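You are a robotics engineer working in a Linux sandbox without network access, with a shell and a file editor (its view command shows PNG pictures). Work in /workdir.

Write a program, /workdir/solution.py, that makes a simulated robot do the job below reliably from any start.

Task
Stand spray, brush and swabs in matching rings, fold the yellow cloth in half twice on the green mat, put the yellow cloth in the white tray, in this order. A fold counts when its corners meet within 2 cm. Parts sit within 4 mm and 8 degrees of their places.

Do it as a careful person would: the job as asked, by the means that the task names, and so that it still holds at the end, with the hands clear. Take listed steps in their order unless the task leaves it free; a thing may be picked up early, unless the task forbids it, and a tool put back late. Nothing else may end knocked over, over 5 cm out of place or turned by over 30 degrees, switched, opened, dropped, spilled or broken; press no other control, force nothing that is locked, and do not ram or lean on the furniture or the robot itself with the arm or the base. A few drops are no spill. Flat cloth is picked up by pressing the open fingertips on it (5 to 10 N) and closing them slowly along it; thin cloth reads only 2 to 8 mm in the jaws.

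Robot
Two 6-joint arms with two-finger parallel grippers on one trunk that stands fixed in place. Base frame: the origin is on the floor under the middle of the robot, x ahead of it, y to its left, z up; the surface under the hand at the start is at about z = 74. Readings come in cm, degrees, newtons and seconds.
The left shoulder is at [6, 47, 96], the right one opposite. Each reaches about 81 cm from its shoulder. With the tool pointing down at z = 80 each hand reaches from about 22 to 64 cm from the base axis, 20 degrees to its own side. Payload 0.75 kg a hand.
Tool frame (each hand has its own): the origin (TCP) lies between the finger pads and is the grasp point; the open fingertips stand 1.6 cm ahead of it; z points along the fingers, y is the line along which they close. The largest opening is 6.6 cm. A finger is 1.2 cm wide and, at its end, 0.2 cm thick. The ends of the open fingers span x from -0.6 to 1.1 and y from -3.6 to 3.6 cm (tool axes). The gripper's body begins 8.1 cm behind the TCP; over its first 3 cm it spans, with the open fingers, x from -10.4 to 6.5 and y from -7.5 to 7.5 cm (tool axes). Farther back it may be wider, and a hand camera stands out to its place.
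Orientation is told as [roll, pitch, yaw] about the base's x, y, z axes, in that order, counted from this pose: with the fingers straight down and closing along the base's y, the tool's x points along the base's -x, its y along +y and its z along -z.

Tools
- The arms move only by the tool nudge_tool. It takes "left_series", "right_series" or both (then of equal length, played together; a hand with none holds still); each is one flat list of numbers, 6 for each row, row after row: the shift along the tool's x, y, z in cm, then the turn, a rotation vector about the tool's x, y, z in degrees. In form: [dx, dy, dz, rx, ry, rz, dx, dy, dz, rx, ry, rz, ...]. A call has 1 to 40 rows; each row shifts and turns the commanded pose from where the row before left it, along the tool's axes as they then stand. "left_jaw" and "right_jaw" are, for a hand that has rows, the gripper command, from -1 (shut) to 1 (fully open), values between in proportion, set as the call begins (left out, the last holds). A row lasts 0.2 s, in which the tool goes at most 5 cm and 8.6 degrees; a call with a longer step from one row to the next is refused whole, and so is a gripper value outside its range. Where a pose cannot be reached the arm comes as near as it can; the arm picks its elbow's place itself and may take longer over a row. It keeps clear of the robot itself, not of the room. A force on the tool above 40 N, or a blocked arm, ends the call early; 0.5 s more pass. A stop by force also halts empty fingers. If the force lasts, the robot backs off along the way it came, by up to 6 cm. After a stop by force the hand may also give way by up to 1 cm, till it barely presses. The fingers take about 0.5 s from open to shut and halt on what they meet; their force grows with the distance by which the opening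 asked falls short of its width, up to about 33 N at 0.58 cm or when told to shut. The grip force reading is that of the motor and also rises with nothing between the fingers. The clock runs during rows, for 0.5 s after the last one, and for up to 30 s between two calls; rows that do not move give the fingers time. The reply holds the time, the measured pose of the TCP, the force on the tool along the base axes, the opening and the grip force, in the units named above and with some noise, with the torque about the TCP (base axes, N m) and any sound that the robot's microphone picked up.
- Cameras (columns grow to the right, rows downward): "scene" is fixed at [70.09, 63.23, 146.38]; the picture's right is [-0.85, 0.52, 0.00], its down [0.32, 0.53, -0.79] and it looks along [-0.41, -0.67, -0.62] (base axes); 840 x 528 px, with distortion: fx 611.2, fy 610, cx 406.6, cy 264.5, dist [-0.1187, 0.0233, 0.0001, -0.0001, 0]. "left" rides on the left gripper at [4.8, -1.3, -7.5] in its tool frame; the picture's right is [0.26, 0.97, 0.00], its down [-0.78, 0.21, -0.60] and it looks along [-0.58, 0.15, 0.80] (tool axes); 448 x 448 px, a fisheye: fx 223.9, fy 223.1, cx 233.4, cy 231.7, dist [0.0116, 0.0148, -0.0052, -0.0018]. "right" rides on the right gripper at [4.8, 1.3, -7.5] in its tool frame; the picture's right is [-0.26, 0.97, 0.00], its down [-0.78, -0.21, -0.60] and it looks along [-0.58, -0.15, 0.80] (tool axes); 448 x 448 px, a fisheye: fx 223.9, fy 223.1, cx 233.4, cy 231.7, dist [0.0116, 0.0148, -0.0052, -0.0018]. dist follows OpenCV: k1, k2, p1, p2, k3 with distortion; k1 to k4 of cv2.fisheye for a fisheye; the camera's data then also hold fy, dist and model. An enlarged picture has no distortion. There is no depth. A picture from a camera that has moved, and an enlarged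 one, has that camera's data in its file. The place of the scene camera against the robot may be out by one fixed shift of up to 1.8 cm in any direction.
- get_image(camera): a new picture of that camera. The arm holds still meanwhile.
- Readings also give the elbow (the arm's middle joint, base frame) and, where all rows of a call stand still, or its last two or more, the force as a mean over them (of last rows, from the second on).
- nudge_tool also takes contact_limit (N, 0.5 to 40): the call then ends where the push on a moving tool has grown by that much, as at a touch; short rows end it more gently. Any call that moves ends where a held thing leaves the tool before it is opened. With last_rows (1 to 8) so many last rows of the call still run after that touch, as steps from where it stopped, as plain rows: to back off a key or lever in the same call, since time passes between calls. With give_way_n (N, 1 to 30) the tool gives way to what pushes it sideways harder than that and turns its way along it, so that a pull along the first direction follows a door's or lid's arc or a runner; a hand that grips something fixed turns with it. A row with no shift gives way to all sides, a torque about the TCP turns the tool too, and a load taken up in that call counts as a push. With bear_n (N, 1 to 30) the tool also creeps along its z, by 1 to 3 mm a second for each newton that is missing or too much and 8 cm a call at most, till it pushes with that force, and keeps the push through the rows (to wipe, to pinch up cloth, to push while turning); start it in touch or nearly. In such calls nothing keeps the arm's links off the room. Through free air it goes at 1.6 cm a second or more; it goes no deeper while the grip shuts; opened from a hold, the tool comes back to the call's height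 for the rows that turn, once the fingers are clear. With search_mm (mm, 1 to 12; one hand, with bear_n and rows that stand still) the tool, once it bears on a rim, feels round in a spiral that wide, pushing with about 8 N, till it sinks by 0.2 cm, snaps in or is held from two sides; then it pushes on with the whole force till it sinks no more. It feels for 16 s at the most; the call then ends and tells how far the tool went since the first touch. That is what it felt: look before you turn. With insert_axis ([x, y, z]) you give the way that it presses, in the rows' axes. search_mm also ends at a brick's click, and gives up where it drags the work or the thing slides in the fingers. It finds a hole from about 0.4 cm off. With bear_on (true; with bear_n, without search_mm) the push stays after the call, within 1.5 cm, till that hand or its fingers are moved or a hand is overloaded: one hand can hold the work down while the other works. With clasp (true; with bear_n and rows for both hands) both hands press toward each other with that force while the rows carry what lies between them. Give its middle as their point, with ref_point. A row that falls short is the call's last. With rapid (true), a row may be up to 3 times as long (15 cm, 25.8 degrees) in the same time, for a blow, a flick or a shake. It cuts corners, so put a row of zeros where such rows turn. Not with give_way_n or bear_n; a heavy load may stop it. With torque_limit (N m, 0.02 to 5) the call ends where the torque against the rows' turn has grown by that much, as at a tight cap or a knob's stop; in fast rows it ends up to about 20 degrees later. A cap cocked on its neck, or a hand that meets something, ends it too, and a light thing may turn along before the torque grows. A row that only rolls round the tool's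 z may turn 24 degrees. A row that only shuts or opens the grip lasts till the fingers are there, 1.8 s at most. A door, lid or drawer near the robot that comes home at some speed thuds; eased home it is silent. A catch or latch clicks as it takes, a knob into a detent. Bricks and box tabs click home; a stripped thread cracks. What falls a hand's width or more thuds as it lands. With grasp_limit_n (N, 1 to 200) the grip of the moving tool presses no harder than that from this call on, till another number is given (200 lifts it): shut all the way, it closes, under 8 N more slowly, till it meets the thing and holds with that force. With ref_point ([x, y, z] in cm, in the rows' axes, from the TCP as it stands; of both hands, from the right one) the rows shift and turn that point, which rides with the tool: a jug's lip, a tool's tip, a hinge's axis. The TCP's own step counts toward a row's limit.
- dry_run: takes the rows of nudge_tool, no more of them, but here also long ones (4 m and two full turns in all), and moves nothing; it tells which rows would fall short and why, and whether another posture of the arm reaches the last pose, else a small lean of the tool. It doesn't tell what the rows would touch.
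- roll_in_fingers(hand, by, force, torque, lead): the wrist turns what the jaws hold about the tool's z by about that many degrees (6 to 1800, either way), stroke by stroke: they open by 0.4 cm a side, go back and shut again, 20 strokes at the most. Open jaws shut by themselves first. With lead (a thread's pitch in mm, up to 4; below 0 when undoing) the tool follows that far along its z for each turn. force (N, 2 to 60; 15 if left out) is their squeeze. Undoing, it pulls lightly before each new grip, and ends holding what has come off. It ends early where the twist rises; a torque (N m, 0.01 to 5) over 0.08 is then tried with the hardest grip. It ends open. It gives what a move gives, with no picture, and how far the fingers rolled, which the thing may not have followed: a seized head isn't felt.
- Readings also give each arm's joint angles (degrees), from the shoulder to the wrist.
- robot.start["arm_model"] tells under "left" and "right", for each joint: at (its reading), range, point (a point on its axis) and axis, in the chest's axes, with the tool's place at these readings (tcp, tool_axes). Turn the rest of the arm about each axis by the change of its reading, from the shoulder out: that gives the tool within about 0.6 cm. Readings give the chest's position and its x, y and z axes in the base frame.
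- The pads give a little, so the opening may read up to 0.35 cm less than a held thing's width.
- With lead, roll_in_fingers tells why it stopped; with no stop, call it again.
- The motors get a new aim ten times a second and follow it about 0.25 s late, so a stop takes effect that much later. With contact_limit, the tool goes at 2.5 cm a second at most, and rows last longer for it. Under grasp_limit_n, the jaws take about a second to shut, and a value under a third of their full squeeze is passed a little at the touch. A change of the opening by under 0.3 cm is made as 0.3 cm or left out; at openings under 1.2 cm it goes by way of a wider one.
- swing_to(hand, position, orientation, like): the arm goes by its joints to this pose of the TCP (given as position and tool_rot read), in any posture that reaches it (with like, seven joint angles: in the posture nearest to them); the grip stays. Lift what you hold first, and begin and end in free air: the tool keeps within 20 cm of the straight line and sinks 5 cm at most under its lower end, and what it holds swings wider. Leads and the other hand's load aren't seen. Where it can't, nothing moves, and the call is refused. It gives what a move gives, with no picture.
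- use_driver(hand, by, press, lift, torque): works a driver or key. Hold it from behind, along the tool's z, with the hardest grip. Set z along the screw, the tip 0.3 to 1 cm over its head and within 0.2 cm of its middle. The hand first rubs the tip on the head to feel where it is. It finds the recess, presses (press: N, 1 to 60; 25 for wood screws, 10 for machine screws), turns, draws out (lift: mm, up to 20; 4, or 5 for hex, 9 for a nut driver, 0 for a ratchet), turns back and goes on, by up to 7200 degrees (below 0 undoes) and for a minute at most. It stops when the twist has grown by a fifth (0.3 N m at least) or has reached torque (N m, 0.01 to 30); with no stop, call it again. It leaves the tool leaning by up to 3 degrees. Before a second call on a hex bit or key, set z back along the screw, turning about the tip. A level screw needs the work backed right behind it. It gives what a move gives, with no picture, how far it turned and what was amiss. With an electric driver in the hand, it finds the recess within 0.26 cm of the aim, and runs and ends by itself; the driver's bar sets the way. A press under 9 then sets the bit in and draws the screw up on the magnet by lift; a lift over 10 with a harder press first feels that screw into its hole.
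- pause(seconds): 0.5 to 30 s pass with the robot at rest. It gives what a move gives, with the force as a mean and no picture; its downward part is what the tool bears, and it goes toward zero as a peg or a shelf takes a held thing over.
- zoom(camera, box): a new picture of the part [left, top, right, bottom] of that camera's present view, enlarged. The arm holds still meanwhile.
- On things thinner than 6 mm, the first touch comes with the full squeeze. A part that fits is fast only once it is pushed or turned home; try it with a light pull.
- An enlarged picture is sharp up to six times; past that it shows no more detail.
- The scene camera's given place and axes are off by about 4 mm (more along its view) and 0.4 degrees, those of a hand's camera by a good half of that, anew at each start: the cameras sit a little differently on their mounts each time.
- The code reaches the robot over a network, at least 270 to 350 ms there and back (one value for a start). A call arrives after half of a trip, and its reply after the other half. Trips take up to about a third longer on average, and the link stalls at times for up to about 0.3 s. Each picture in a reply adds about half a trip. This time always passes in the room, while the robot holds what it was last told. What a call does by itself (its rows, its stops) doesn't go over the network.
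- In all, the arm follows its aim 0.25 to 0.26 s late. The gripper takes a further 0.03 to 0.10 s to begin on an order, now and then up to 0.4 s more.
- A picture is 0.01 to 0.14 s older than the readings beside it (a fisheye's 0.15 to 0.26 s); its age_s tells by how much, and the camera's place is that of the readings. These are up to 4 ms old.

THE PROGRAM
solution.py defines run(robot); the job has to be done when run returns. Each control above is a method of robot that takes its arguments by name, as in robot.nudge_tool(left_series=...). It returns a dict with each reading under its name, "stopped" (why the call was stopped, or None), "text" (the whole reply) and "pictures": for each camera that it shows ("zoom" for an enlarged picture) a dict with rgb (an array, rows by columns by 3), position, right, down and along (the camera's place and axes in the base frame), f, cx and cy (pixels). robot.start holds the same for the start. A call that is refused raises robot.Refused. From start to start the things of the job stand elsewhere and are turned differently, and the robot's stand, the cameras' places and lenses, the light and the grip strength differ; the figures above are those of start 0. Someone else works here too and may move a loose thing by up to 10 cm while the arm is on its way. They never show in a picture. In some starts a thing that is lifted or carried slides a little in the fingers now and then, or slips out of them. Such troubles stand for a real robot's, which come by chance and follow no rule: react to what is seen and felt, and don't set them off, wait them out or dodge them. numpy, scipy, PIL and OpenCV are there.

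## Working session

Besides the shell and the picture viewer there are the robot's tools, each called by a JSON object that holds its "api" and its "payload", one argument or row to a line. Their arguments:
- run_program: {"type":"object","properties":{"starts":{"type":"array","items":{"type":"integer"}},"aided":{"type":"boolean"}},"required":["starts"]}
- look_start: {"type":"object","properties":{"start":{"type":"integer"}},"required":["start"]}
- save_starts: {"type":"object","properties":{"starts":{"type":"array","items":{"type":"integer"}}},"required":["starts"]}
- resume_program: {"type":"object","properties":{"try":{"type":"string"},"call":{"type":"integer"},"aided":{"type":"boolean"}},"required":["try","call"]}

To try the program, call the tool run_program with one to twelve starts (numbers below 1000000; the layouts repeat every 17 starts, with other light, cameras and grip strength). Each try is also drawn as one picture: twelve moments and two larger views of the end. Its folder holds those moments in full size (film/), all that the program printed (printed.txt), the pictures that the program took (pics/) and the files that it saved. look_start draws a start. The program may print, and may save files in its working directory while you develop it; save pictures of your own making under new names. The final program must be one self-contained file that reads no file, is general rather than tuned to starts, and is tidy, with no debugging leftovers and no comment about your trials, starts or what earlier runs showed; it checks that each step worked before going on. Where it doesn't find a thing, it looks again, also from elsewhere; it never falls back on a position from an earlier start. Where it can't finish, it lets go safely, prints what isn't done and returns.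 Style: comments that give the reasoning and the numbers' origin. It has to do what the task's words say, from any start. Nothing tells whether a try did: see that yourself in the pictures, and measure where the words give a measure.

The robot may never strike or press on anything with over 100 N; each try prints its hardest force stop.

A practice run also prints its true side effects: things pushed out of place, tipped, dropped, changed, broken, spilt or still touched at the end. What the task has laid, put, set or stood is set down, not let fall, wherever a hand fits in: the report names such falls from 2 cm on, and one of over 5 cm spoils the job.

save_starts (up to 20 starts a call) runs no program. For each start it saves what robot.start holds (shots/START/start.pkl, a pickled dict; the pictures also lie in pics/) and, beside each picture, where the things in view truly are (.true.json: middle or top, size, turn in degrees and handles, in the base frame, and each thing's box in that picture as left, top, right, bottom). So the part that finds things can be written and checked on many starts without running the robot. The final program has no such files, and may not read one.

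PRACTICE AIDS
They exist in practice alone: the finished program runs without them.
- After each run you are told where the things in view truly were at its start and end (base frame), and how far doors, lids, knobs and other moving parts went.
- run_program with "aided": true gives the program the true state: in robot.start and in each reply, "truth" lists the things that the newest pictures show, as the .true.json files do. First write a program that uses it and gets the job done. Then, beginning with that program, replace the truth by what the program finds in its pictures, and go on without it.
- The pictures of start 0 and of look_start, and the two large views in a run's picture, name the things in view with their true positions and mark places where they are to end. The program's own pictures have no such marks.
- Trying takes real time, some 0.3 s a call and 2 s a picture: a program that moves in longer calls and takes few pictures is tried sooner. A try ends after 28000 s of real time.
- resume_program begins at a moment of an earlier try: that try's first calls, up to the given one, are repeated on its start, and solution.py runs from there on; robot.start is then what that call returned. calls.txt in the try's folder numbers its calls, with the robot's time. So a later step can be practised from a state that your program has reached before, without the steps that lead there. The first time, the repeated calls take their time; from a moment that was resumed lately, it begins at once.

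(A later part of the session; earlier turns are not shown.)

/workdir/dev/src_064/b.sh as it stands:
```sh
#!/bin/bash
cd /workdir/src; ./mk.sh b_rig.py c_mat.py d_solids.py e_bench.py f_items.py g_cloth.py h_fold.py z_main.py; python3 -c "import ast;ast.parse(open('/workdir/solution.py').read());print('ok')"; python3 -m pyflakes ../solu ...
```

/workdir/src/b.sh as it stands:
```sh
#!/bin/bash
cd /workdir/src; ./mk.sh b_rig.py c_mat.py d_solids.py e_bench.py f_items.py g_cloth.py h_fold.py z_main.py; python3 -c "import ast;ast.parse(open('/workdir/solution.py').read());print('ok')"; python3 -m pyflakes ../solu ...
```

```bash
cd /workdir/src; cat h_fold.py
```

```text
def CORNERS(rig, look=True):  # dbg
    if look and LOG.truth: rig.look()  # dbg
    return np.array(TRUE('yellow cloth')) if LOG.truth else np.zeros((4, 3))  # dbg
def STACK(rig, tag, a, look=True):  # dbg
    k = CORNERS(rig, look)[[0, 3, 2, 1]]; d = (k - k[0]) @ np.array([a, np.cross(a, UP), UP]).T  # dbg
    P(tag, 'a', d[1:, 0].round(1), 'b', d[1:, 1].round(1), 'z', d[2:, 2].round(1), 'max %.1f' % max(length(p - q) for p in k for q in k), 'c0', k[0]); return d  # dbg
# ---------------------------------------------------------------- folding the cloth and putting it away

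HALF_CLOTH = 16.15   # the cloth is 32.3 cm square
MEET = 2.0           # the task's measure for the corners of a fold
OFF_MIDDLE = 1.8
NIP = 4.4            # from 3.8 cm apart the fingers may raise no ridge, from 5 cm one beside their middle
# The inner layer takes the shorter way round the second crease, so it ends 1.1 to 1.4 cm beyond the outer one
# (measured). The four corners lie closest if the first fold's top layer is laid a little to the left, and the
# second fold's top corner stops short of it.
LEAD, SHORT = 0.35, 0.95
SWING_END = MAT_TOP + 3.3   # the tips' height at the end of the second fold: over the ridge that the first nip left


class Folder(Fingers):
    def see(self, layers):
        """The cloth's outline, from both hands' cameras and the scene camera, nearer or higher if need be."""
        bench, rig = self.bench, self.rig
        for ahead, height in ((-5 if layers > 1 else -11, 20), (-14, 28), (2, 24)):
            bench.travel({hand: hand.within_reach((bench.mat.middle + [ahead, 15 * hand.side, height], tool_axes(0)))
                          for hand in rig.hands}, jaws={hand: 0 for hand in rig.hands}, step=4.0)
            views = [bench.locate(hand) for hand in rig.hands] + [rig.look()]
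            outline = cloth_outline(views, bench.mat, MAT_TOP + layers * LAYER)
            if outline is not None:
                LOG.keep('see', *views); P('SEE', layers, Sheet(outline).size, Sheet(outline).middle[:2], round(bearing(Sheet(outline).away), 1))  # dbg
                return Sheet(outline), views
        raise Trouble("the yellow cloth was not found")

    def watch(self, hand, corner, side):
        """Post a hand's camera over a far corner and a little outside it, from where the layers' edges show."""
        self.bench.travel({hand: hand.within_reach((corner + [5, 6 * side, 16], tool_axes(0)))},
                          jaws={hand: 0}, step=4.0)
        return self.bench.locate(hand)

    # ---- The first fold. The far corners lie at the end of the arms' reach, so the cloth is taken by its
    # middle line instead: it hangs in two equal halves, and is laid down toward the robot.

    def nip_stance(self, hand, corners, rim):
        """The stance across the middle of a side edge, as near to that edge as the things in the tray allow."""
        along = unit(corners[1] - corners[0])
        out, middle = np.cross(UP, along) * hand.side, corners.mean(0)
        # The ridge rises in the right place from 0.35 cm on the near side to 0.7 cm on the far side (measured).
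        middle = middle + along * (OFF_MIDDLE + 0.15)
        middle = middle + along * V['bias'][int(hand.side < 0)]  # dbg
        for inset in np.arange(1.3, 5, 0.3):
            spot = middle + out * ((rim - middle) @ out - inset) - along * NIP / 2
            t = Touch(hand, at_height(spot, MAT_TOP + LAYER), along, -90 * hand.side, 8)   # the task's 5 to 10 N
            room = clearance(t.pose(t.middle(NIP), t.axes), NIP, self.bench.obstacles())
            if room > 1.3:
                break
        P('  stance', hand.name, round(inset, 1), round(room, 1), t.lean)  # dbg
        return t

    def nip(self, sheet, hands):
        """Nip the cloth at the side edges of some hands. Returns the touches that hold it."""
        sides = [[0, 3] if hand.side > 0 else [1, 2] for hand in hands]
        rims = [sheet.rim(sheet.corners[side].mean(0), sheet.left * hand.side) for hand, side in zip(hands, sides)]
        views = self.hover(list(map(self.nip_stance, hands, sheet.corners[sides, :], rims)), NIP, 7.0, shut=True)
        touches = []
        for hand, side, rim, view in zip(hands, sides, rims, views):
            corners = [outermost(view, sheet.corners[k], sum(sheet.normals[k]), 2.0) for k in side]
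            LOG.keep('hover1_' + hand.name, view)  # dbg
            rim = rim_in(view, rim, sheet.left * hand.side, 1.5)
            if rim is None or corners[0] is None or corners[1] is None:   # the cloth isn't where it was seen
                P('UNSEEN', hand.name, rim, corners)  # dbg
                return []
            touches.append(self.nip_stance(hand, np.array(corners) - tips_error(view, hand.pose), rim))
        self.press(touches, NIP)
        self.gather(touches)
        self.lift(touches, 1.5)
        for t in touches: P('NIP', t.hand.name, NIP, round(V['bias'][int(t.hand.side < 0)] + t.miss, 2), t.hand.opening)  # dbg
        return [t for t in touches if t.holds]

    def take_by_the_middle(self):
        """The touches of the left and the right hand. One that has caught the cloth waits while the other tries again."""
        held = []
        for _ in range(6):
            if not held:
                sheet, _ = self.see(1)
            held += self.nip(sheet, [hand for hand in self.rig.hands if hand not in hands_of(held)])
            V['bias'] = V['bias'] * 0  # dbg
            if len(held) == 2:
                return sorted(held, key=lambda t: -t.hand.side)
        raise Trouble("the cloth could not be picked up by its middle")

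    def first_fold(self):
        mat = self.bench.mat
        touches = self.take_by_the_middle()
        away, left = heading(mat.yaw), heading(mat.yaw + 90)
        start = {t: t.point for t in touches}
        middle, span = sum(start.values()) / 2, level(start[touches[0]] - start[touches[1]])
        yaw = wrap(bearing(left) - bearing(span))
        # The spine goes 4.3 cm within the mat's near edge, and as far to the right as the mat allows, where
        # the right hand can follow all of it in the second fold.
        laid = mat.middle - away * 19.3 - left * np.clip(mat.middle[1] - 1, 0, 2.3) + UP * 0.6
        # Each half hangs 13.7 cm below the tips. Setting out 5 cm beyond that draws both halves out straight.
        hung = laid + away * (15.5 + 5.0) + UP * (15.5 + 2)

        def lifted(t, share):
            return at_height(start[t], start[t][2] + share * (hung - start[t])[2]), t.axes

        def carried(t, share):
            rotation = turn(UP * yaw * share)
            point = middle + (hung - middle) * share + rotation @ span * t.hand.side / 2
            return at_height(point, hung[2]), rotation @ t.axes

        def lowered(t, share):
            point = hung + level(laid - hung) * share + UP * (laid - hung)[2] * share ** 1.4
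            return point + left * length(span) / 2 * t.hand.side, turn(UP * yaw) @ t.axes

        self.follow(touches, lifted, np.linspace(0.2, 1, 5))
        self.follow(touches, carried, np.linspace(0.2, 1, 5), 1.5)
        self.follow(touches, lowered, np.linspace(0, 1, 13)[1:])
        P('LAID', [t.hand.opening for t in touches])  # dbg
        self.let_go(touches)

    def lips(self, sheet, hand, wide):
        """The top corner at a hand's end of the first fold, and the spine there. None if the corner doesn't show.

        Also returns how far that corner lies within the outline's side, and how far beyond the bottom layer.
        """
        out, away, corner = sheet.left * hand.side, sheet.away, sheet.corners[3 if hand.side > 0 else 2]
        close = self.rig.enlarge(hand, self.watch(hand, corner, hand.side), [corner - out - away * 2.5], 7)
        top = top_corner(close, corner - away * 1.5, out, away)
        LOG.image(close.rgb, 'lip'); LOG.keep('lip_' + hand.name, close, corner=corner, out=out, away=away)  # dbg
        if top is None:
            P('  lips', hand.name, None)  # dbg
            return None

        def rim(view, point, way):
            seen = rim_in(view, sheet.rim(point, way), way, 1.5)
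            return sheet.rim(point, way) if seen is None else seen

        within, short = ((rim(close, top - other * 2, way) - top) @ way for way, other in ((out, away), (away, out)))
        # A top layer that is too long hides the bottom one, but it makes the fold wider by half of its excess.
        # The nip's ridge takes up some 1.3 cm of that excess, and a width within 0.5 cm of right tells nothing.
        lip, spine = (rim(wide, corner - out * 3.5 - away * 8, way) for way in (away, -away))
        excess = 2 * ((lip - spine) @ away - HALF_CLOTH - 0.1)   # the crease bulges by 0.1 cm
        c = CORNERS(self.rig); k = 3 if hand.side > 0 else 2; P('  lips', hand.name, (np.array([sheet.left, sheet.away]) @ (c[k] - c[3 - k])).round(1), np.round([within, short, excess, 2 * ((top - spine) @ away - HALF_CLOTH)], 1))  # dbg
        return top, spine, within, -short if short > 0.45 else (excess + 1.3) * (excess > 1.0)

    def square_up(self):
        """Check the first fold, and slide its top layer to rights. Returns the cloth as it then lies."""
        for rounds_left in range(7, -1, -1):
            sheet, views = self.see(2)
            ends = [self.lips(sheet, hand, view) for hand, view in zip(self.rig.hands, views)]
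            if None in ends:
                continue
            tops, spines, within, beyond = zip(*ends)
            # The cloth is no true square: folded straight, its top layer lies about 0.75 cm to the right.
            miss = LEAD - (within[1] - within[0])
            good = max(np.abs(beyond)) < 0.7 and abs(miss) < 0.65
            if good or (rounds_left < 3 and max(np.hypot(beyond, miss)) < 1.5):
                return sheet
            # The cloth buckles ahead of a finger, so it is always drawn from the side that it is to go to.
            if max(beyond) > 0:
                # Too far back does no harm: a layer that falls short can be drawn exactly to its place.
                strokes = {hand: (spine + sheet.away * (excess + 2.5), -sheet.away * (excess + 1))
                           for hand, spine, excess in zip(self.rig.hands, spines, beyond) if excess > 0}
            else:
                # Drawn sideways, the layer also turns, so that its leading corner loses a third of the way.
                turned = miss - 0.5 * (beyond[0] - beyond[1])
                strokes = {hand: (top - (sheet.left * hand.side + sheet.away) * 3,
                                  sheet.left * miss * 1.15 + sheet.away * (max(turned * hand.side, 0) / 3 - excess))
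                           for hand, top, excess in zip(self.rig.hands, tops, beyond)}
            P('DRAG1', *[h.name[0] + str((np.array([sheet.left, sheet.away]) @ s[1]).round(1)) for h, s in strokes.items()])  # dbg
            self.drag(strokes, MAT_TOP + 2 * LAYER)
        raise Trouble("the corners of the first fold don't meet")

    # ---- The second fold. The right hand takes the right end of the spine, where it gets both layers. It
    # turns that corner over along a diagonal, and then swings it round to the left end of the spine, so that
    # the crease rolls on to the middle line and the free corners follow, drawn out flat.

    def pinch(self, hand, find_rim, rim, out, layers, depth, roll, force):
        """Pinch all layers at a folded edge: one fingertip pins them, the other sweeps in over the mat.

        Returns the touch; None if the edge isn't where it was seen, or wasn't caught.
        """
        z = MAT_TOP + layers * LAYER * 0.8
        opening = (depth + 1.2) / np.cos(np.radians(roll))   # the outer tip lands 1.2 cm beside the cloth
        t = Touch(hand, at_height(rim - out * depth, z), out, 0, force, roll)
        view, = self.hover([t], opening)
        seen = find_rim(view)
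        LOG.keep('hover_' + hand.name, view); P('  rim', None if seen is None else (seen - rim)[:2])  # dbg
        if seen is None:
            return None
        t.spot = at_height(seen - out * depth, z)
        self.press([t], opening)
        self.sweep([t], opening)
        self.lift([t], 1.0)
        P('PINCHED', t.lean, hand.opening, 'd %.1f' % ((seen - t.spot) @ out))  # dbg
        return t if t.holds else None

    def second_fold(self):
        rig = self.rig
        for _ in range(4):
            sheet = self.square_up()
            a, b = sheet.left, sheet.away
            spine = sheet.rim(sheet.middle, -b)
            left_end, right_end = (spine + a * ((sheet.rim(spine + b * 4, way) - spine) @ a) for way in (a, -a))
            out = -unit(a + b)

            def corner(view):
                """Where the two edges cross, less the 0.5 cm by which the cloth is rounded off there."""
                side, near = rim_in(view, right_end + b * 3.5, -a, 2.5), rim_in(view, right_end + a * 3.5, -b, 2.5)
                return None if side is None or near is None else side + b * ((near - side) @ b) - out * 0.5

            whole = self.watch(rig.left, sheet.corners[3], 1)
            bottom = outermost(rig.enlarge(rig.left, whole, [sheet.corners[3]], 6), sheet.corners[3], a + b, 2.0)
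            c0 = CORNERS(rig)  # dbg
            # A steep roll gets the outer finger under the corner, so that it doesn't draw the bottom layer in.
            t = bottom is not None and self.pinch(rig.right, corner, right_end - out * 0.5, out, 2, 1.8, 32, 4)
            c = CORNERS(rig) - c0; P('SHEAR', (1.8, 2, 32, 4), (np.array([a, b]) @ c[1]).round(1), (np.array([a, b]) @ c[2]).round(1), (np.array([a, b]) @ (c0[2] - c0[1])).round(1))  # dbg
            if t:
                break
        else:
            raise Trouble("the cloth could not be gripped for the second fold")

        self.steer(t, self.swing(t, level(left_end + right_end) / 2, a, b), whole, bottom, a, b)
        if not t.holds:
            raise Trouble("the cloth slipped out of the fingers in the second fold")
        self.shift([t], UP * (MAT_TOP + 1.8 - t.point[2]), 0.5)
        self.let_go([t])
        self.bench.park(rig.right)
        self.even_up(rig.left, bottom, a, b, MEET - 0.4)   # the way to the tray may add 0.3 cm

    def swing(self, t, hinge, a, b):
        """Turn the gripped corner over and swing it round the middle of the spine. Returns the hand's last axes."""
        grip, low, high = level(t.spot), t.point[2], MAT_TOP + 2.3   # the tips keep the pinched corner over the cloth

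        def image(angle):
            """The grip mirrored in a crease at an angle to the middle line, with slack at first and a pull at last."""
            normal = turn(-UP * angle) @ a
            return grip + normal * (2 * (hinge - grip) @ normal + np.interp(angle, [0, 45], [0.8, -1.0]))

        def over(t, x):
            share = (1 - np.cos(np.pi * x)) / 2
            height = low + (high - low) * share + 6 * np.sin(np.pi * x)
            return grip + (image(45) - grip) * share + UP * height, t.rolled(t.roll * (1 - share), share)

        def swung(t, angle):
            height = high + (SWING_END - high) * smooth_step((20 - angle) / 14)
            return image(angle) + UP * height, turn(UP * (90 - 2 * angle)) @ t.rolled(0, 1)

        # The top half lands up to 4 degrees ahead of the hand, and can be drawn on but not pushed back.
        self.follow([t], over, np.linspace(0.05, 1, 20))
        self.follow([t], swung, np.linspace(43, 5.5, 20))
        return swung(t, 5.5)[1]

    def steer(self, t, axes, whole, bottom, a, b):
        """Draw the held half on till its corners lie on the bottom one, as the left hand's camera shows them."""
        skew = 0
        for _ in range(8):
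            corners = self.stack_corners(self.rig.left, whole, bottom - a, a, b)
            if corners is None:
                break
            top, leftmost, farthest = corners
            # A pinch that took more of the outer layer lets the inner one peep out at the far side. That one
            # can't be moved afterwards but the top one can, so then it is the inner corner that is placed.
            if (farthest - bottom) @ b > 0.25:
                skew = (farthest - top) @ b
            further = max(skew - 0.5, 0)
            short, beyond = (bottom - top) @ a - SHORT + further, (top - bottom) @ b + further
            if (leftmost - bottom) @ a > 0.25:   # a layer already peeps out at the left
                short = min(short, 0.5 - (leftmost - bottom) @ a)
            P('  top', np.round([(top - bottom) @ a, (top - bottom) @ b, (leftmost - bottom) @ a, skew], 1))  # dbg
            if short < 0.5 and abs(beyond) < 0.5:
                break
            # The corner goes up to 1.6 times as far as the hand. The top half pivots at the crease's far
            # end: what the corner lies too far away, a turn takes back.
            short, beyond = np.clip(short, 0, 3), np.clip(beyond, -2, 2)
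            axes = turn(-UP * np.degrees(0.6 * beyond / HALF_CLOTH)) @ axes
            goal = at_height(t.point + 0.6 * (a * short - (a + b) * beyond), SWING_END)
            self.rig.move({t.hand: [t.within_reach(goal, axes)]}, step=0.5, hold=1)

    def stack_corners(self, hand, whole, guess, a, b):
        """Of the twice folded cloth's corners, the top one and those farthest out along a and b; or None."""
        for guess in (guess, guess - a * 4 + b * 2):   # the second is where a top half ends that lags
            close = self.rig.enlarge(hand, whole, [guess], 6.5)
            top = top_corner(close, guess, a, b)
            LOG.keep('top', close, bottom=guess + a); LOG.image(close.rgb, 'top'); STACK(self.rig, 'TOP', a)  # dbg
            if top is not None:
                outer = [outermost(close, top + way * 2.5, way + (a + b), 5.0) for way in (a, b)]
                if outer[0] is not None and outer[1] is not None:
                    return top, *outer
        return None

    def even_up(self, hand, corner, a, b, enough):
        """Check that the four corners meet, and draw the top one out if it falls short of the others."""
        apart = lag = np.inf
        for attempt in range(5):
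            whole = self.watch(hand, corner + (a + b) * (attempt / 2 if apart == np.inf else 0), 1)
            corners = self.stack_corners(hand, whole, corner - a, a, b)
            if corners is None:
                continue
            top, *outer = corners
            way = max((other - top for other in outer), key=length)
            before, lag = lag, length(way) - 0.15   # an edge's shadow begins that far within it
            apart = max(lag, length(outer[0] - outer[1]))
            P('EVEN', np.round([way @ a, way @ b, apart], 1))  # dbg
            # Once the crease has no slack left, a stroke takes the lower layers along, and does no good.
            if lag < enough or lag > before - 0.3 or attempt == 4:
                break
            self.drag({hand: (top - (a + b) * 2.7, unit(way) * (lag - 0.8))}, corner[2] + 2 * LAYER)
        if apart > MEET + 0.2:
            raise Trouble("the four corners of the cloth were not seen to meet")

    # ---- Into the tray. A folded cloth that hangs falls open, so it is drawn by its last fold, which holds
    # all four layers: along the mat, over the tray's wall and down into the well.

    def put_in_tray(self):
        bench, rig, hand = self.bench, self.rig, self.rig.right
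        # A steep roll gets the outer finger under the stack, so that no layer is drawn in more than the others.
        # If that catches nothing, the grip goes deeper and flatter.
        for depth, roll, force in ((1.3, 40, 4), (1.6, 30, 5), (2.0, 20, 6), (2.4, 12, 7), (2.9, 10, 7)):
            sheet, _ = self.see(4)
            if np.abs(sheet.size - HALF_CLOTH).max() > 4:   # the corners' 2 cm, and the creases' bulges
                raise Trouble("the cloth doesn't lie folded into a quarter")
            bench.park(rig.left)
            bench.find_tray()
            out, extent = -sheet.left, (sheet.outline - sheet.middle) @ sheet.away
            rim = sheet.rim(sheet.middle + sheet.away * (extent.max() + extent.min()) / 2, out)
            t = self.pinch(hand, lambda view: rim_in(view, rim, out, 2.0), rim, out, 4, depth, roll, force)
            if t is None:
                continue
            STACK(rig, 'GRIPPED', -out)  # dbg
            self.draw_in(t)
            self.let_go([t])
            a, b = heading(bench.tray.yaw + 90), heading(bench.tray.yaw)
            STACK(rig, 'TRAY', a)  # dbg
            if LOG.truth: P('well', (np.array(LOG.truth['yellow cloth']['centre']) - bench.tray.well)[:2], 'top', LOG.truth['yellow cloth']['top_z'], 'tray moved', (np.array(TRUE('white tray')[0]) - bench.tray.middle)[:2])  # dbg
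            if self.lies_in_well():
                corner = at_height(bench.tray.well + (a + b) * HALF_CLOTH / 2, TRAY_FLOOR + 2 * LAYER)
                return self.even_up(hand, corner, a, b, MEET - 0.2)
        raise Trouble("the folded cloth could not be laid in the tray")

    def draw_in(self, t):
        tray = self.bench.tray
        onward = heading(tray.yaw - 90)
        end = at_height(tray.well + onward * 6.4, TRAY_FLOOR + 1.0)   # half the folded cloth, less what is gripped
        # The cloth trails its grip like a cart whose axle lies 11 cm behind. That point is led along a smooth
        # curve; the hand keeps ahead of it along the tangent. The last 16 cm, over the well, are straight.
        trail, straight, landing = 11, 16, 5
        first, last = level(t.spot - t.out * trail), level(end - onward * (trail + straight))
        third = length(last - first) / 3
        knots = np.array([first, first + t.out * third, last - onward * third, last])

        def axes(way, share):
            """The roll goes over to -12 degrees, which keeps the outer finger off the tray's far wall."""
            return turn(UP * wrap(bearing(way) - bearing(t.out))) @ t.rolled(t.roll * (1 - share) - 12 * share, share)

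        def drawn(t, x):
            weights = np.array([(1 - x) ** 2, 2 * x * (1 - x), x * x])
            way = unit(weights @ np.diff(knots, axis=0))
            point = weights @ (knots[:3] + x * np.diff(knots, axis=0))
            return at_height(point + way * trail, MAT_TOP + 3 + 4 * smooth_step(x / 0.9)), axes(way, x)

        def landed(t, rest):
            share = max(1 - rest / landing, 0)
            return end - onward * rest + UP * (MAT_TOP + 7 - end[2]) * (1 - share ** 1.4), axes(onward, 1)

        self.follow([t], drawn, np.linspace(0, 1, 17), 1.0)
        self.follow([t], landed, np.arange(straight)[::-1], 1.2)

    def lies_in_well(self):
        """Whether the middle of the well is covered, and no cloth hangs out over its walls."""
        bench, hand, tray = self.bench, self.rig.right, self.bench.tray
        bench.travel({hand: (at_height(tray.well, TABLE + 20), tool_axes(0))}, jaws={hand: 0})
        views = [bench.locate(hand), self.rig.look()]
        grid = table_grid(tray.well, WELL_SIZE / 2 + 3, 0.5)
        off_middle = np.abs((grid - tray.well) @ turn(UP * tray.yaw))[:, :2].max(1)
        shares = []
        for points in (grid[off_middle < 6] + UP, grid[off_middle > WELL_SIZE / 2 + 1.5] + UP * 2):
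            shown = np.array([view.shows(points) for view in views])
            yellow = np.array([is_yellow(view.colours(points)) for view in views])
            shares.append((yellow & shown).any(0).mean())
        P('IN WELL', np.round(shares, 2)); LOG.keep('well', *views, well=tray.well, yaw=tray.yaw)  # dbg
        return shares[0] > 0.8 and shares[1] < 0.03
```

```bash
cd /workdir/src; ./b.sh; cat ../dev/sum.py; cat x_drop.py; cat ../dev/kv.py
```

```text
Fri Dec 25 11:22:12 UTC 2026
ok
python3.13: No module named pyflakes
import glob,re,sys,numpy as np
for r in sys.argv[1:]:
  for d in sorted(glob.glob(f'runs/{r}_start*'),key=lambda d:int(d.split('start')[1])):
    T=open(d+'/out.txt').read(); f=lambda p:re.findall(p,T); arr=lambda s:np.array(s.split(),float)
    nips=' '.join(f"{h}{b}{'E' if float(g)<0.12 else ''}" for h,b,g in f(r'NIP (\w)\w+ \S+ (\S+) (\S+)'))
    L=[arr(x) for x in f(r'lips \w+ \[([^\]]*)\]')]
    q='q%s/%s>%s,%s/%s,%s n%d'%(L[0][1],L[1][1],*L[-2],*L[-1],len(f('DRAG1'))) if len(L)>1 else ''
    S=' '.join('S%s:%s,%s'%(x[0],*arr(x[1])) for x in f(r'SHEAR \((\S+),[^\[]*\[([^\]]*)\]'))
    pre=T.split('GRIPPED')[0]; M=re.findall(r'TOP .* max (\S+)',pre)
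    print(d.split('start')[1],nips,'|',q,'|',S,'| M',*M[-2:],'E%d'%len(re.findall('EVEN',pre)),'| G',*f(r'GRIPPED .* max (\S+)'),'T',*f(r'TRAY .* max (\S+)'),*re.findall(r'TOP .* max (\S+)',T[len(pre):])[-1:],'reach'*('out of reach' in T),'STUCK'*('STUCK' in T),*[x[:50] for x in f(r'(?:Trouble|Error) (.*)')])
V = dict(bias=np.zeros(2))
def run(robot):
    robot = LOG.wrap(robot)
    bench = Bench(robot); rig = bench.rig; rng = np.random.default_rng(START)
    try:
        bench.survey(); bench.park(bench.left)
        for item in ITEMS:
            s = Stander(bench, item); hand = s.hand
            if not s.find() or not s.pick(): continue
            ring = bench.tray.ring(item); share = rng.uniform(0, 1.0); height = rng.uniform(5, 10)
            place = s.origin + share * (ring - s.origin); s.yaw = s.plan_release(place)
            rig.move({hand: [raised(hand.pose, 9.5), s.upright_pose(at_height(place, TABLE + 9.5), s.yaw)]}, step=1.8)
            tilt = turn(hand.pose[1][:, 1] * rng.uniform(-12, 12))
            rig.move({hand: [(hand.pose[0] + (ring - s.origin) * 0.15, tilt @ hand.pose[1])]}, step=1.2, jaws={hand: 2 * item.radius + 0.3}, hold=4)
            s.held = None
            rig.move({hand: [raised(hand.pose, 5)]}, hold=3)
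            views = bench.overview(bench.beyond_tray()); bench.see_tray(views)
            t = LOG.truth[NAMES[item.name]]; P('DROPPED', item.name, round(share, 2), t)
            LOG.keep('drop', *views, things={k: LOG.truth.get(v) for k, v in NAMES.items()}, tray=(bench.tray.foot, bench.tray.yaw))
    except Trouble as trouble:
        P('Trouble', trouble)
    except Exception:
        import traceback; P('Error', traceback.format_exc()[-900:].replace('\n', ' '))
    LOG.save()
import sys, pickle, glob, os, re
import numpy as np, cv2
def load_src(*names):
    g = {}
    src = ''.join(open('/workdir/src/' + n).read() + '\n' for n in ('a_base.py', 'dbg.py') + names)
    exec(compile(src, 'src', 'exec'), g); return g
def views_of(G, f):
    d = pickle.load(open(f, 'rb')); vs = []
    for w in d['views']:
        v = G['View'].__new__(G['View']); v.__dict__.update(w); v.smooth = cv2.GaussianBlur(v.rgb.astype(np.float32), (0, 0), 0.7); vs.append(v)
    return vs, d
def ortho(v, c, half, n, z):
    s = np.linspace(half, -half, n); X, Y = np.meshgrid(s, s, indexing='ij')
    P = np.dstack([c[0] + X, c[1] + Y, np.full_like(X, z)])
    return v.sample(v.rgb, v.project(P)).clip(0, 255).astype(np.uint8)
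def mark(m, c, half, p, col):
    n = m.shape[0]; cv2.circle(m, (int((half - (p[1] - c[1])) / 2 / half * n), int((half - (p[0] - c[0])) / 2 / half * n)), 2, col, -1)
def sheet(ims, cols, f='/tmp/m.png'):
    from PIL import Image
    h = max(m.shape[0] for m in ims); w = max(m.shape[1] for m in ims)
    out = np.zeros((h * ((len(ims) - 1) // cols + 1), w * cols, 3), np.uint8)
    for k, m in enumerate(ims): out[k // cols * h:k // cols * h + m.shape[0], k % cols * w:k % cols * w + m.shape[1]] = m
    Image.fromarray(out).save(f)
def runs(r): return sorted(glob.glob(f'/workdir/runs/{r}_start*'), key=lambda d: int(d.split('start')[-1]))
```

{"api": "run_program", "payload": {
  "starts": [100027,100033],
  "aided": true
}}

```text
start 100027: the program ran to its end; ended at 428 s after 228 calls; force stops 0; side effects: none; picture: runs/072_start100027/film.png
truly, at the start (base frame, cm): screen spray middle [60.3, -24.6, 79.6], turned 162.0 degrees; dust brush middle [66.1, -20.1, 78.2], turned 82.0 degrees; swab tube middle [71.7, -24.4, 78.0], turned -24.0 degrees; yellow cloth middle [45.5, 6.0, 74.3], its own corners [[27.3, 21.2, 74.3], [30.4, -11.0, 74.3], [62.6, -8.5, 74.3], [59.5, 23.6, 74.3]], 100% lying open; green mat top [47.3, 8.0, 74.2], turned 90.0 degrees; white tray top [39.1, -25.0, 74.4], turned 90.0 degrees; minus contact middle [35.6, -83.1, 75.5], turned -90.0 degrees; bridge contact middle [42.2, -83.1, 75.5], turned -90.0 degrees; contact rest middle [44.8, -85.5, 74.5], turned -90.0 degrees; lower battery shell middle [44.8, -64.0, 74.6], turned -90.0 degrees; upper battery shell middle [56.3, -64.0, 74.7], turned -90.0 degrees; white tray middle [41.8, -25.0, 75.7], turned -90.0 degrees; battery cell middle [34.8, -43.0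, 75.5], turned -90.0 degrees; battery cell middle [38.8, -43.0, 75.5], turned 90.0 degrees
truly, at the end (base frame, cm): screen spray middle [51.4, -18.2, 80.0], turned 172.0 degrees; dust brush middle [51.3, -24.8, 78.6], turned 112.0 degrees; swab tube middle [51.4, -31.0, 78.4], turned 2.0 degrees; yellow cloth middle [38.7, -24.2, 74.9], its own corners [[45.8, -17.0, 74.5], [47.1, -17.5, 74.9], [47.5, -17.1, 74.7], [46.1, -16.3, 74.6]], 26% lying open; green mat top [47.3, 8.0, 74.2], turned 90.0 degrees; white tray top [38.5, -24.6, 74.4], turned 90.0 degrees; white tray middle [41.2, -24.6, 75.7], turned -90.0 degrees; battery cell middle [34.8, -43.0, 75.5], turned -90.0 degrees; battery cell middle [38.8, -43.0, 75.5], turned 90.0 degrees; battery cell middle [42.8, -43.0, 75.5], turned 90.0 degrees; cell rest middle [44.8, -43.0, 74.5], turned -90.0 degrees; battery cell middle [46.8, -43.0, 75.5], turned -90.0 degrees; port board middle [48.8, 58.8, 75.6], turned -90.0 degrees; battery cell middle [50.8, -43.0, 75.5], turned -90.0 degrees; battery cell middle [54.8, -43.0, 75.5], turned 90.0 degrees; loudspeaker middle [54.7, 58.8, 75.7], turned -90.0 degrees
The job is done.

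start 100033: the program ran to its end; ended at 407 s after 233 calls; force stops 0; side effects: none; picture: runs/072_start100033/film.png
truly, at the start (base frame, cm): screen spray middle [72.9, -24.1, 79.6], turned 88.0 degrees; dust brush middle [60.4, -28.3, 78.2], turned -36.0 degrees; swab tube middle [61.7, -41.7, 78.0], turned 133.0 degrees; yellow cloth middle [48.7, -3.0, 74.3], its own corners [[29.2, 10.5, 74.3], [35.2, -21.3, 74.3], [67.0, -16.0, 74.3], [61.1, 15.8, 74.3]], 100% lying open; green mat top [47.3, -2.0, 74.2], turned 90.0 degrees; white tray top [39.1, -35.0, 74.4], turned 90.0 degrees; minus contact middle [35.6, -93.1, 75.5], turned -90.0 degrees; bridge contact middle [42.2, -93.1, 75.5], turned -90.0 degrees; lower battery shell middle [44.8, -74.0, 74.6], turned -90.0 degrees; contact rest middle [44.8, -95.5, 74.5], turned -90.0 degrees; battery cell middle [34.8, -53.0, 75.5], turned -90.0 degrees; battery cell middle [38.8, -53.0, 75.5], turned 90.0 degrees; battery cell middle [42.8, -53.0, 75.5], turned 90.0 degrees; upper battery shell middle [56.3, -74.0, 74.7], turned -90.0 degrees; cell rest middle [44.8, -53.0, 74.5], turned -90.0 degrees; battery cell middle [46.8, -53.0, 75.5], turned -90.0 degrees
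truly, at the end (base frame, cm): screen spray middle [51.9, -28.5, 80.0], turned 66.0 degrees; dust brush middle [52.0, -35.1, 78.6], turned -73.0 degrees; swab tube middle [52.0, -41.4, 78.4], turned 169.0 degrees; yellow cloth middle [38.4, -34.6, 74.9], its own corners [[46.2, -27.1, 74.5], [46.4, -27.2, 74.9], [46.2, -26.3, 74.9], [45.6, -27.2, 74.7]], 26% lying open; green mat top [47.3, -2.0, 74.2], turned 90.0 degrees; white tray top [39.1, -35.0, 74.4], turned 90.0 degrees; white tray middle [41.8, -35.0, 75.7], turned -90.0 degrees; battery cell middle [34.8, -53.0, 75.5], turned -90.0 degrees; battery cell middle [38.8, -53.0, 75.5], turned 90.0 degrees; battery cell middle [42.8, -53.0, 75.5], turned 90.0 degrees; cell rest middle [44.8, -53.0, 74.5], turned -90.0 degrees; port board middle [48.8, 48.8, 75.6], turned -90.0 degrees; battery cell middle [46.8, -53.0, 75.5], turned -90.0 degrees; battery cell middle [50.8, -53.0, 75.5], turned -90.0 degrees; loudspeaker middle [54.7, 48.8, 75.7], turned -90.0 degrees; battery cell middle [54.8, -53.0, 75.5], turned 90.0 degrees
The job is done.
```

```bash
cd /workdir; python3 dev/sum.py 072; grep -E "RESULT|well|CLINGS|ENTER|HOME|carry|TRAY|EVEN|text" runs/072_start100027/out.txt | cut -c1-200
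```

```text
100027 l0.05 r0.21 | q0.6/-2.6>1.1,0.3/1.0,0.3 n1 | S1.8:0.0,-0.2 | M 2.0 1.5 E1 | G 1.5 T 1.7 1.7  
100033 l0.12 r0.25 | q-2.9/-2.7>-0.3,-0.2/-0.1,0.1 n1 | S1.8:-0.1,-0.4 | M 1.2 1.1 E1 | G 1.1 T 1.1 1.1  
#16 t=26 carry 10.0 0 31 room 3.8
#25 t=41 ENTER spray [0. 0.] [-0.01  0.11  2.41] [1.6, 0.2, 1.9]
#27 t=44 HOME [-0.01  0.09  0.  ] [-0.1, -0.6, 4.4]
#32 t=54 RESULT spray 0.87 ([51.9, -18.5, 80.0], 0) ([41.8, -25.0, 75.7], 0)
#34 t=60 RESULT spray 0.73 ([51.9, -18.5, 80.0], 0) ([41.8, -25.0, 75.7], 0)
#44 t=82 carry 8.5 0 45 room 2.6
#53 t=95 ENTER brush [0. 0.] [ 0.1  -0.1   2.35] [0.6, 2.4, 1.7]
#55 t=99 HOME [ 0.08 -0.12  0.04] [-2.5, -1.1, 6.3]
#60 t=108 RESULT brush 0.6 ([51.4, -24.8, 78.6], 0) ([41.3, -24.7, 75.7], 0)
#62 t=114 RESULT brush 0.6 ([51.4, -24.8, 78.6], 0) ([41.3, -24.7, 75.7], 0)
#72 t=134 carry 8.5 0 44 room 2.7
#83 t=153 ENTER swabs [0. 0.] [0.09 0.02 2.41] [2.2, -0.4, 2.7]
#85 t=157 HOME [ 0.08 -0.   -0.01] [-1.1, -0.6, 5.5]
#90 t=166 RESULT swabs 1.0 ([51.4, -31.0, 78.4], 0) ([41.2, -24.6, 75.7], 0)
#92 t=170 RESULT swabs 1.0 ([51.4, -31.0, 78.4], 0) ([41.2, -24.6, 75.7], 0)
#180 t=327 EVEN [0.5 0.6 0.6]
#208 t=383 TRAY a [ 0.7 -0.1 -0.5] b [0.3 1.7 1.3] z [0.2 0.4] max 1.7 c0 [ 45.8 -17.   74.5]
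#208 t=383 well [0.03 0.67] top 77.2 tray moved [-0.17  0.28]
#215 t=390 EVEN [ 1.3 -1.1  1.6]
#217 t=396 RESULT spray 0.73 ([51.4, -18.2, 80.0], 0) ([41.2, -24.6, 75.7], 0)
#219 t=403 RESULT spray 0.73 ([51.4, -18.2, 80.0], 0) ([41.2, -24.6, 75.7], 0)
#221 t=410 RESULT brush 0.6 ([51.3, -24.8, 78.6], 0) ([41.2, -24.6, 75.7], 0)
#223 t=416 RESULT brush 0.6 ([51.3, -24.8, 78.6], 0) ([41.2, -24.6, 75.7], 0)
#225 t=420 RESULT swabs 1.0 ([51.4, -31.0, 78.4], 0) ([41.2, -24.6, 75.7], 0)
#227 t=425 RESULT swabs 1.0 ([51.4, -31.0, 78.4], 0) ([41.2, -24.6, 75.7], 0)
```

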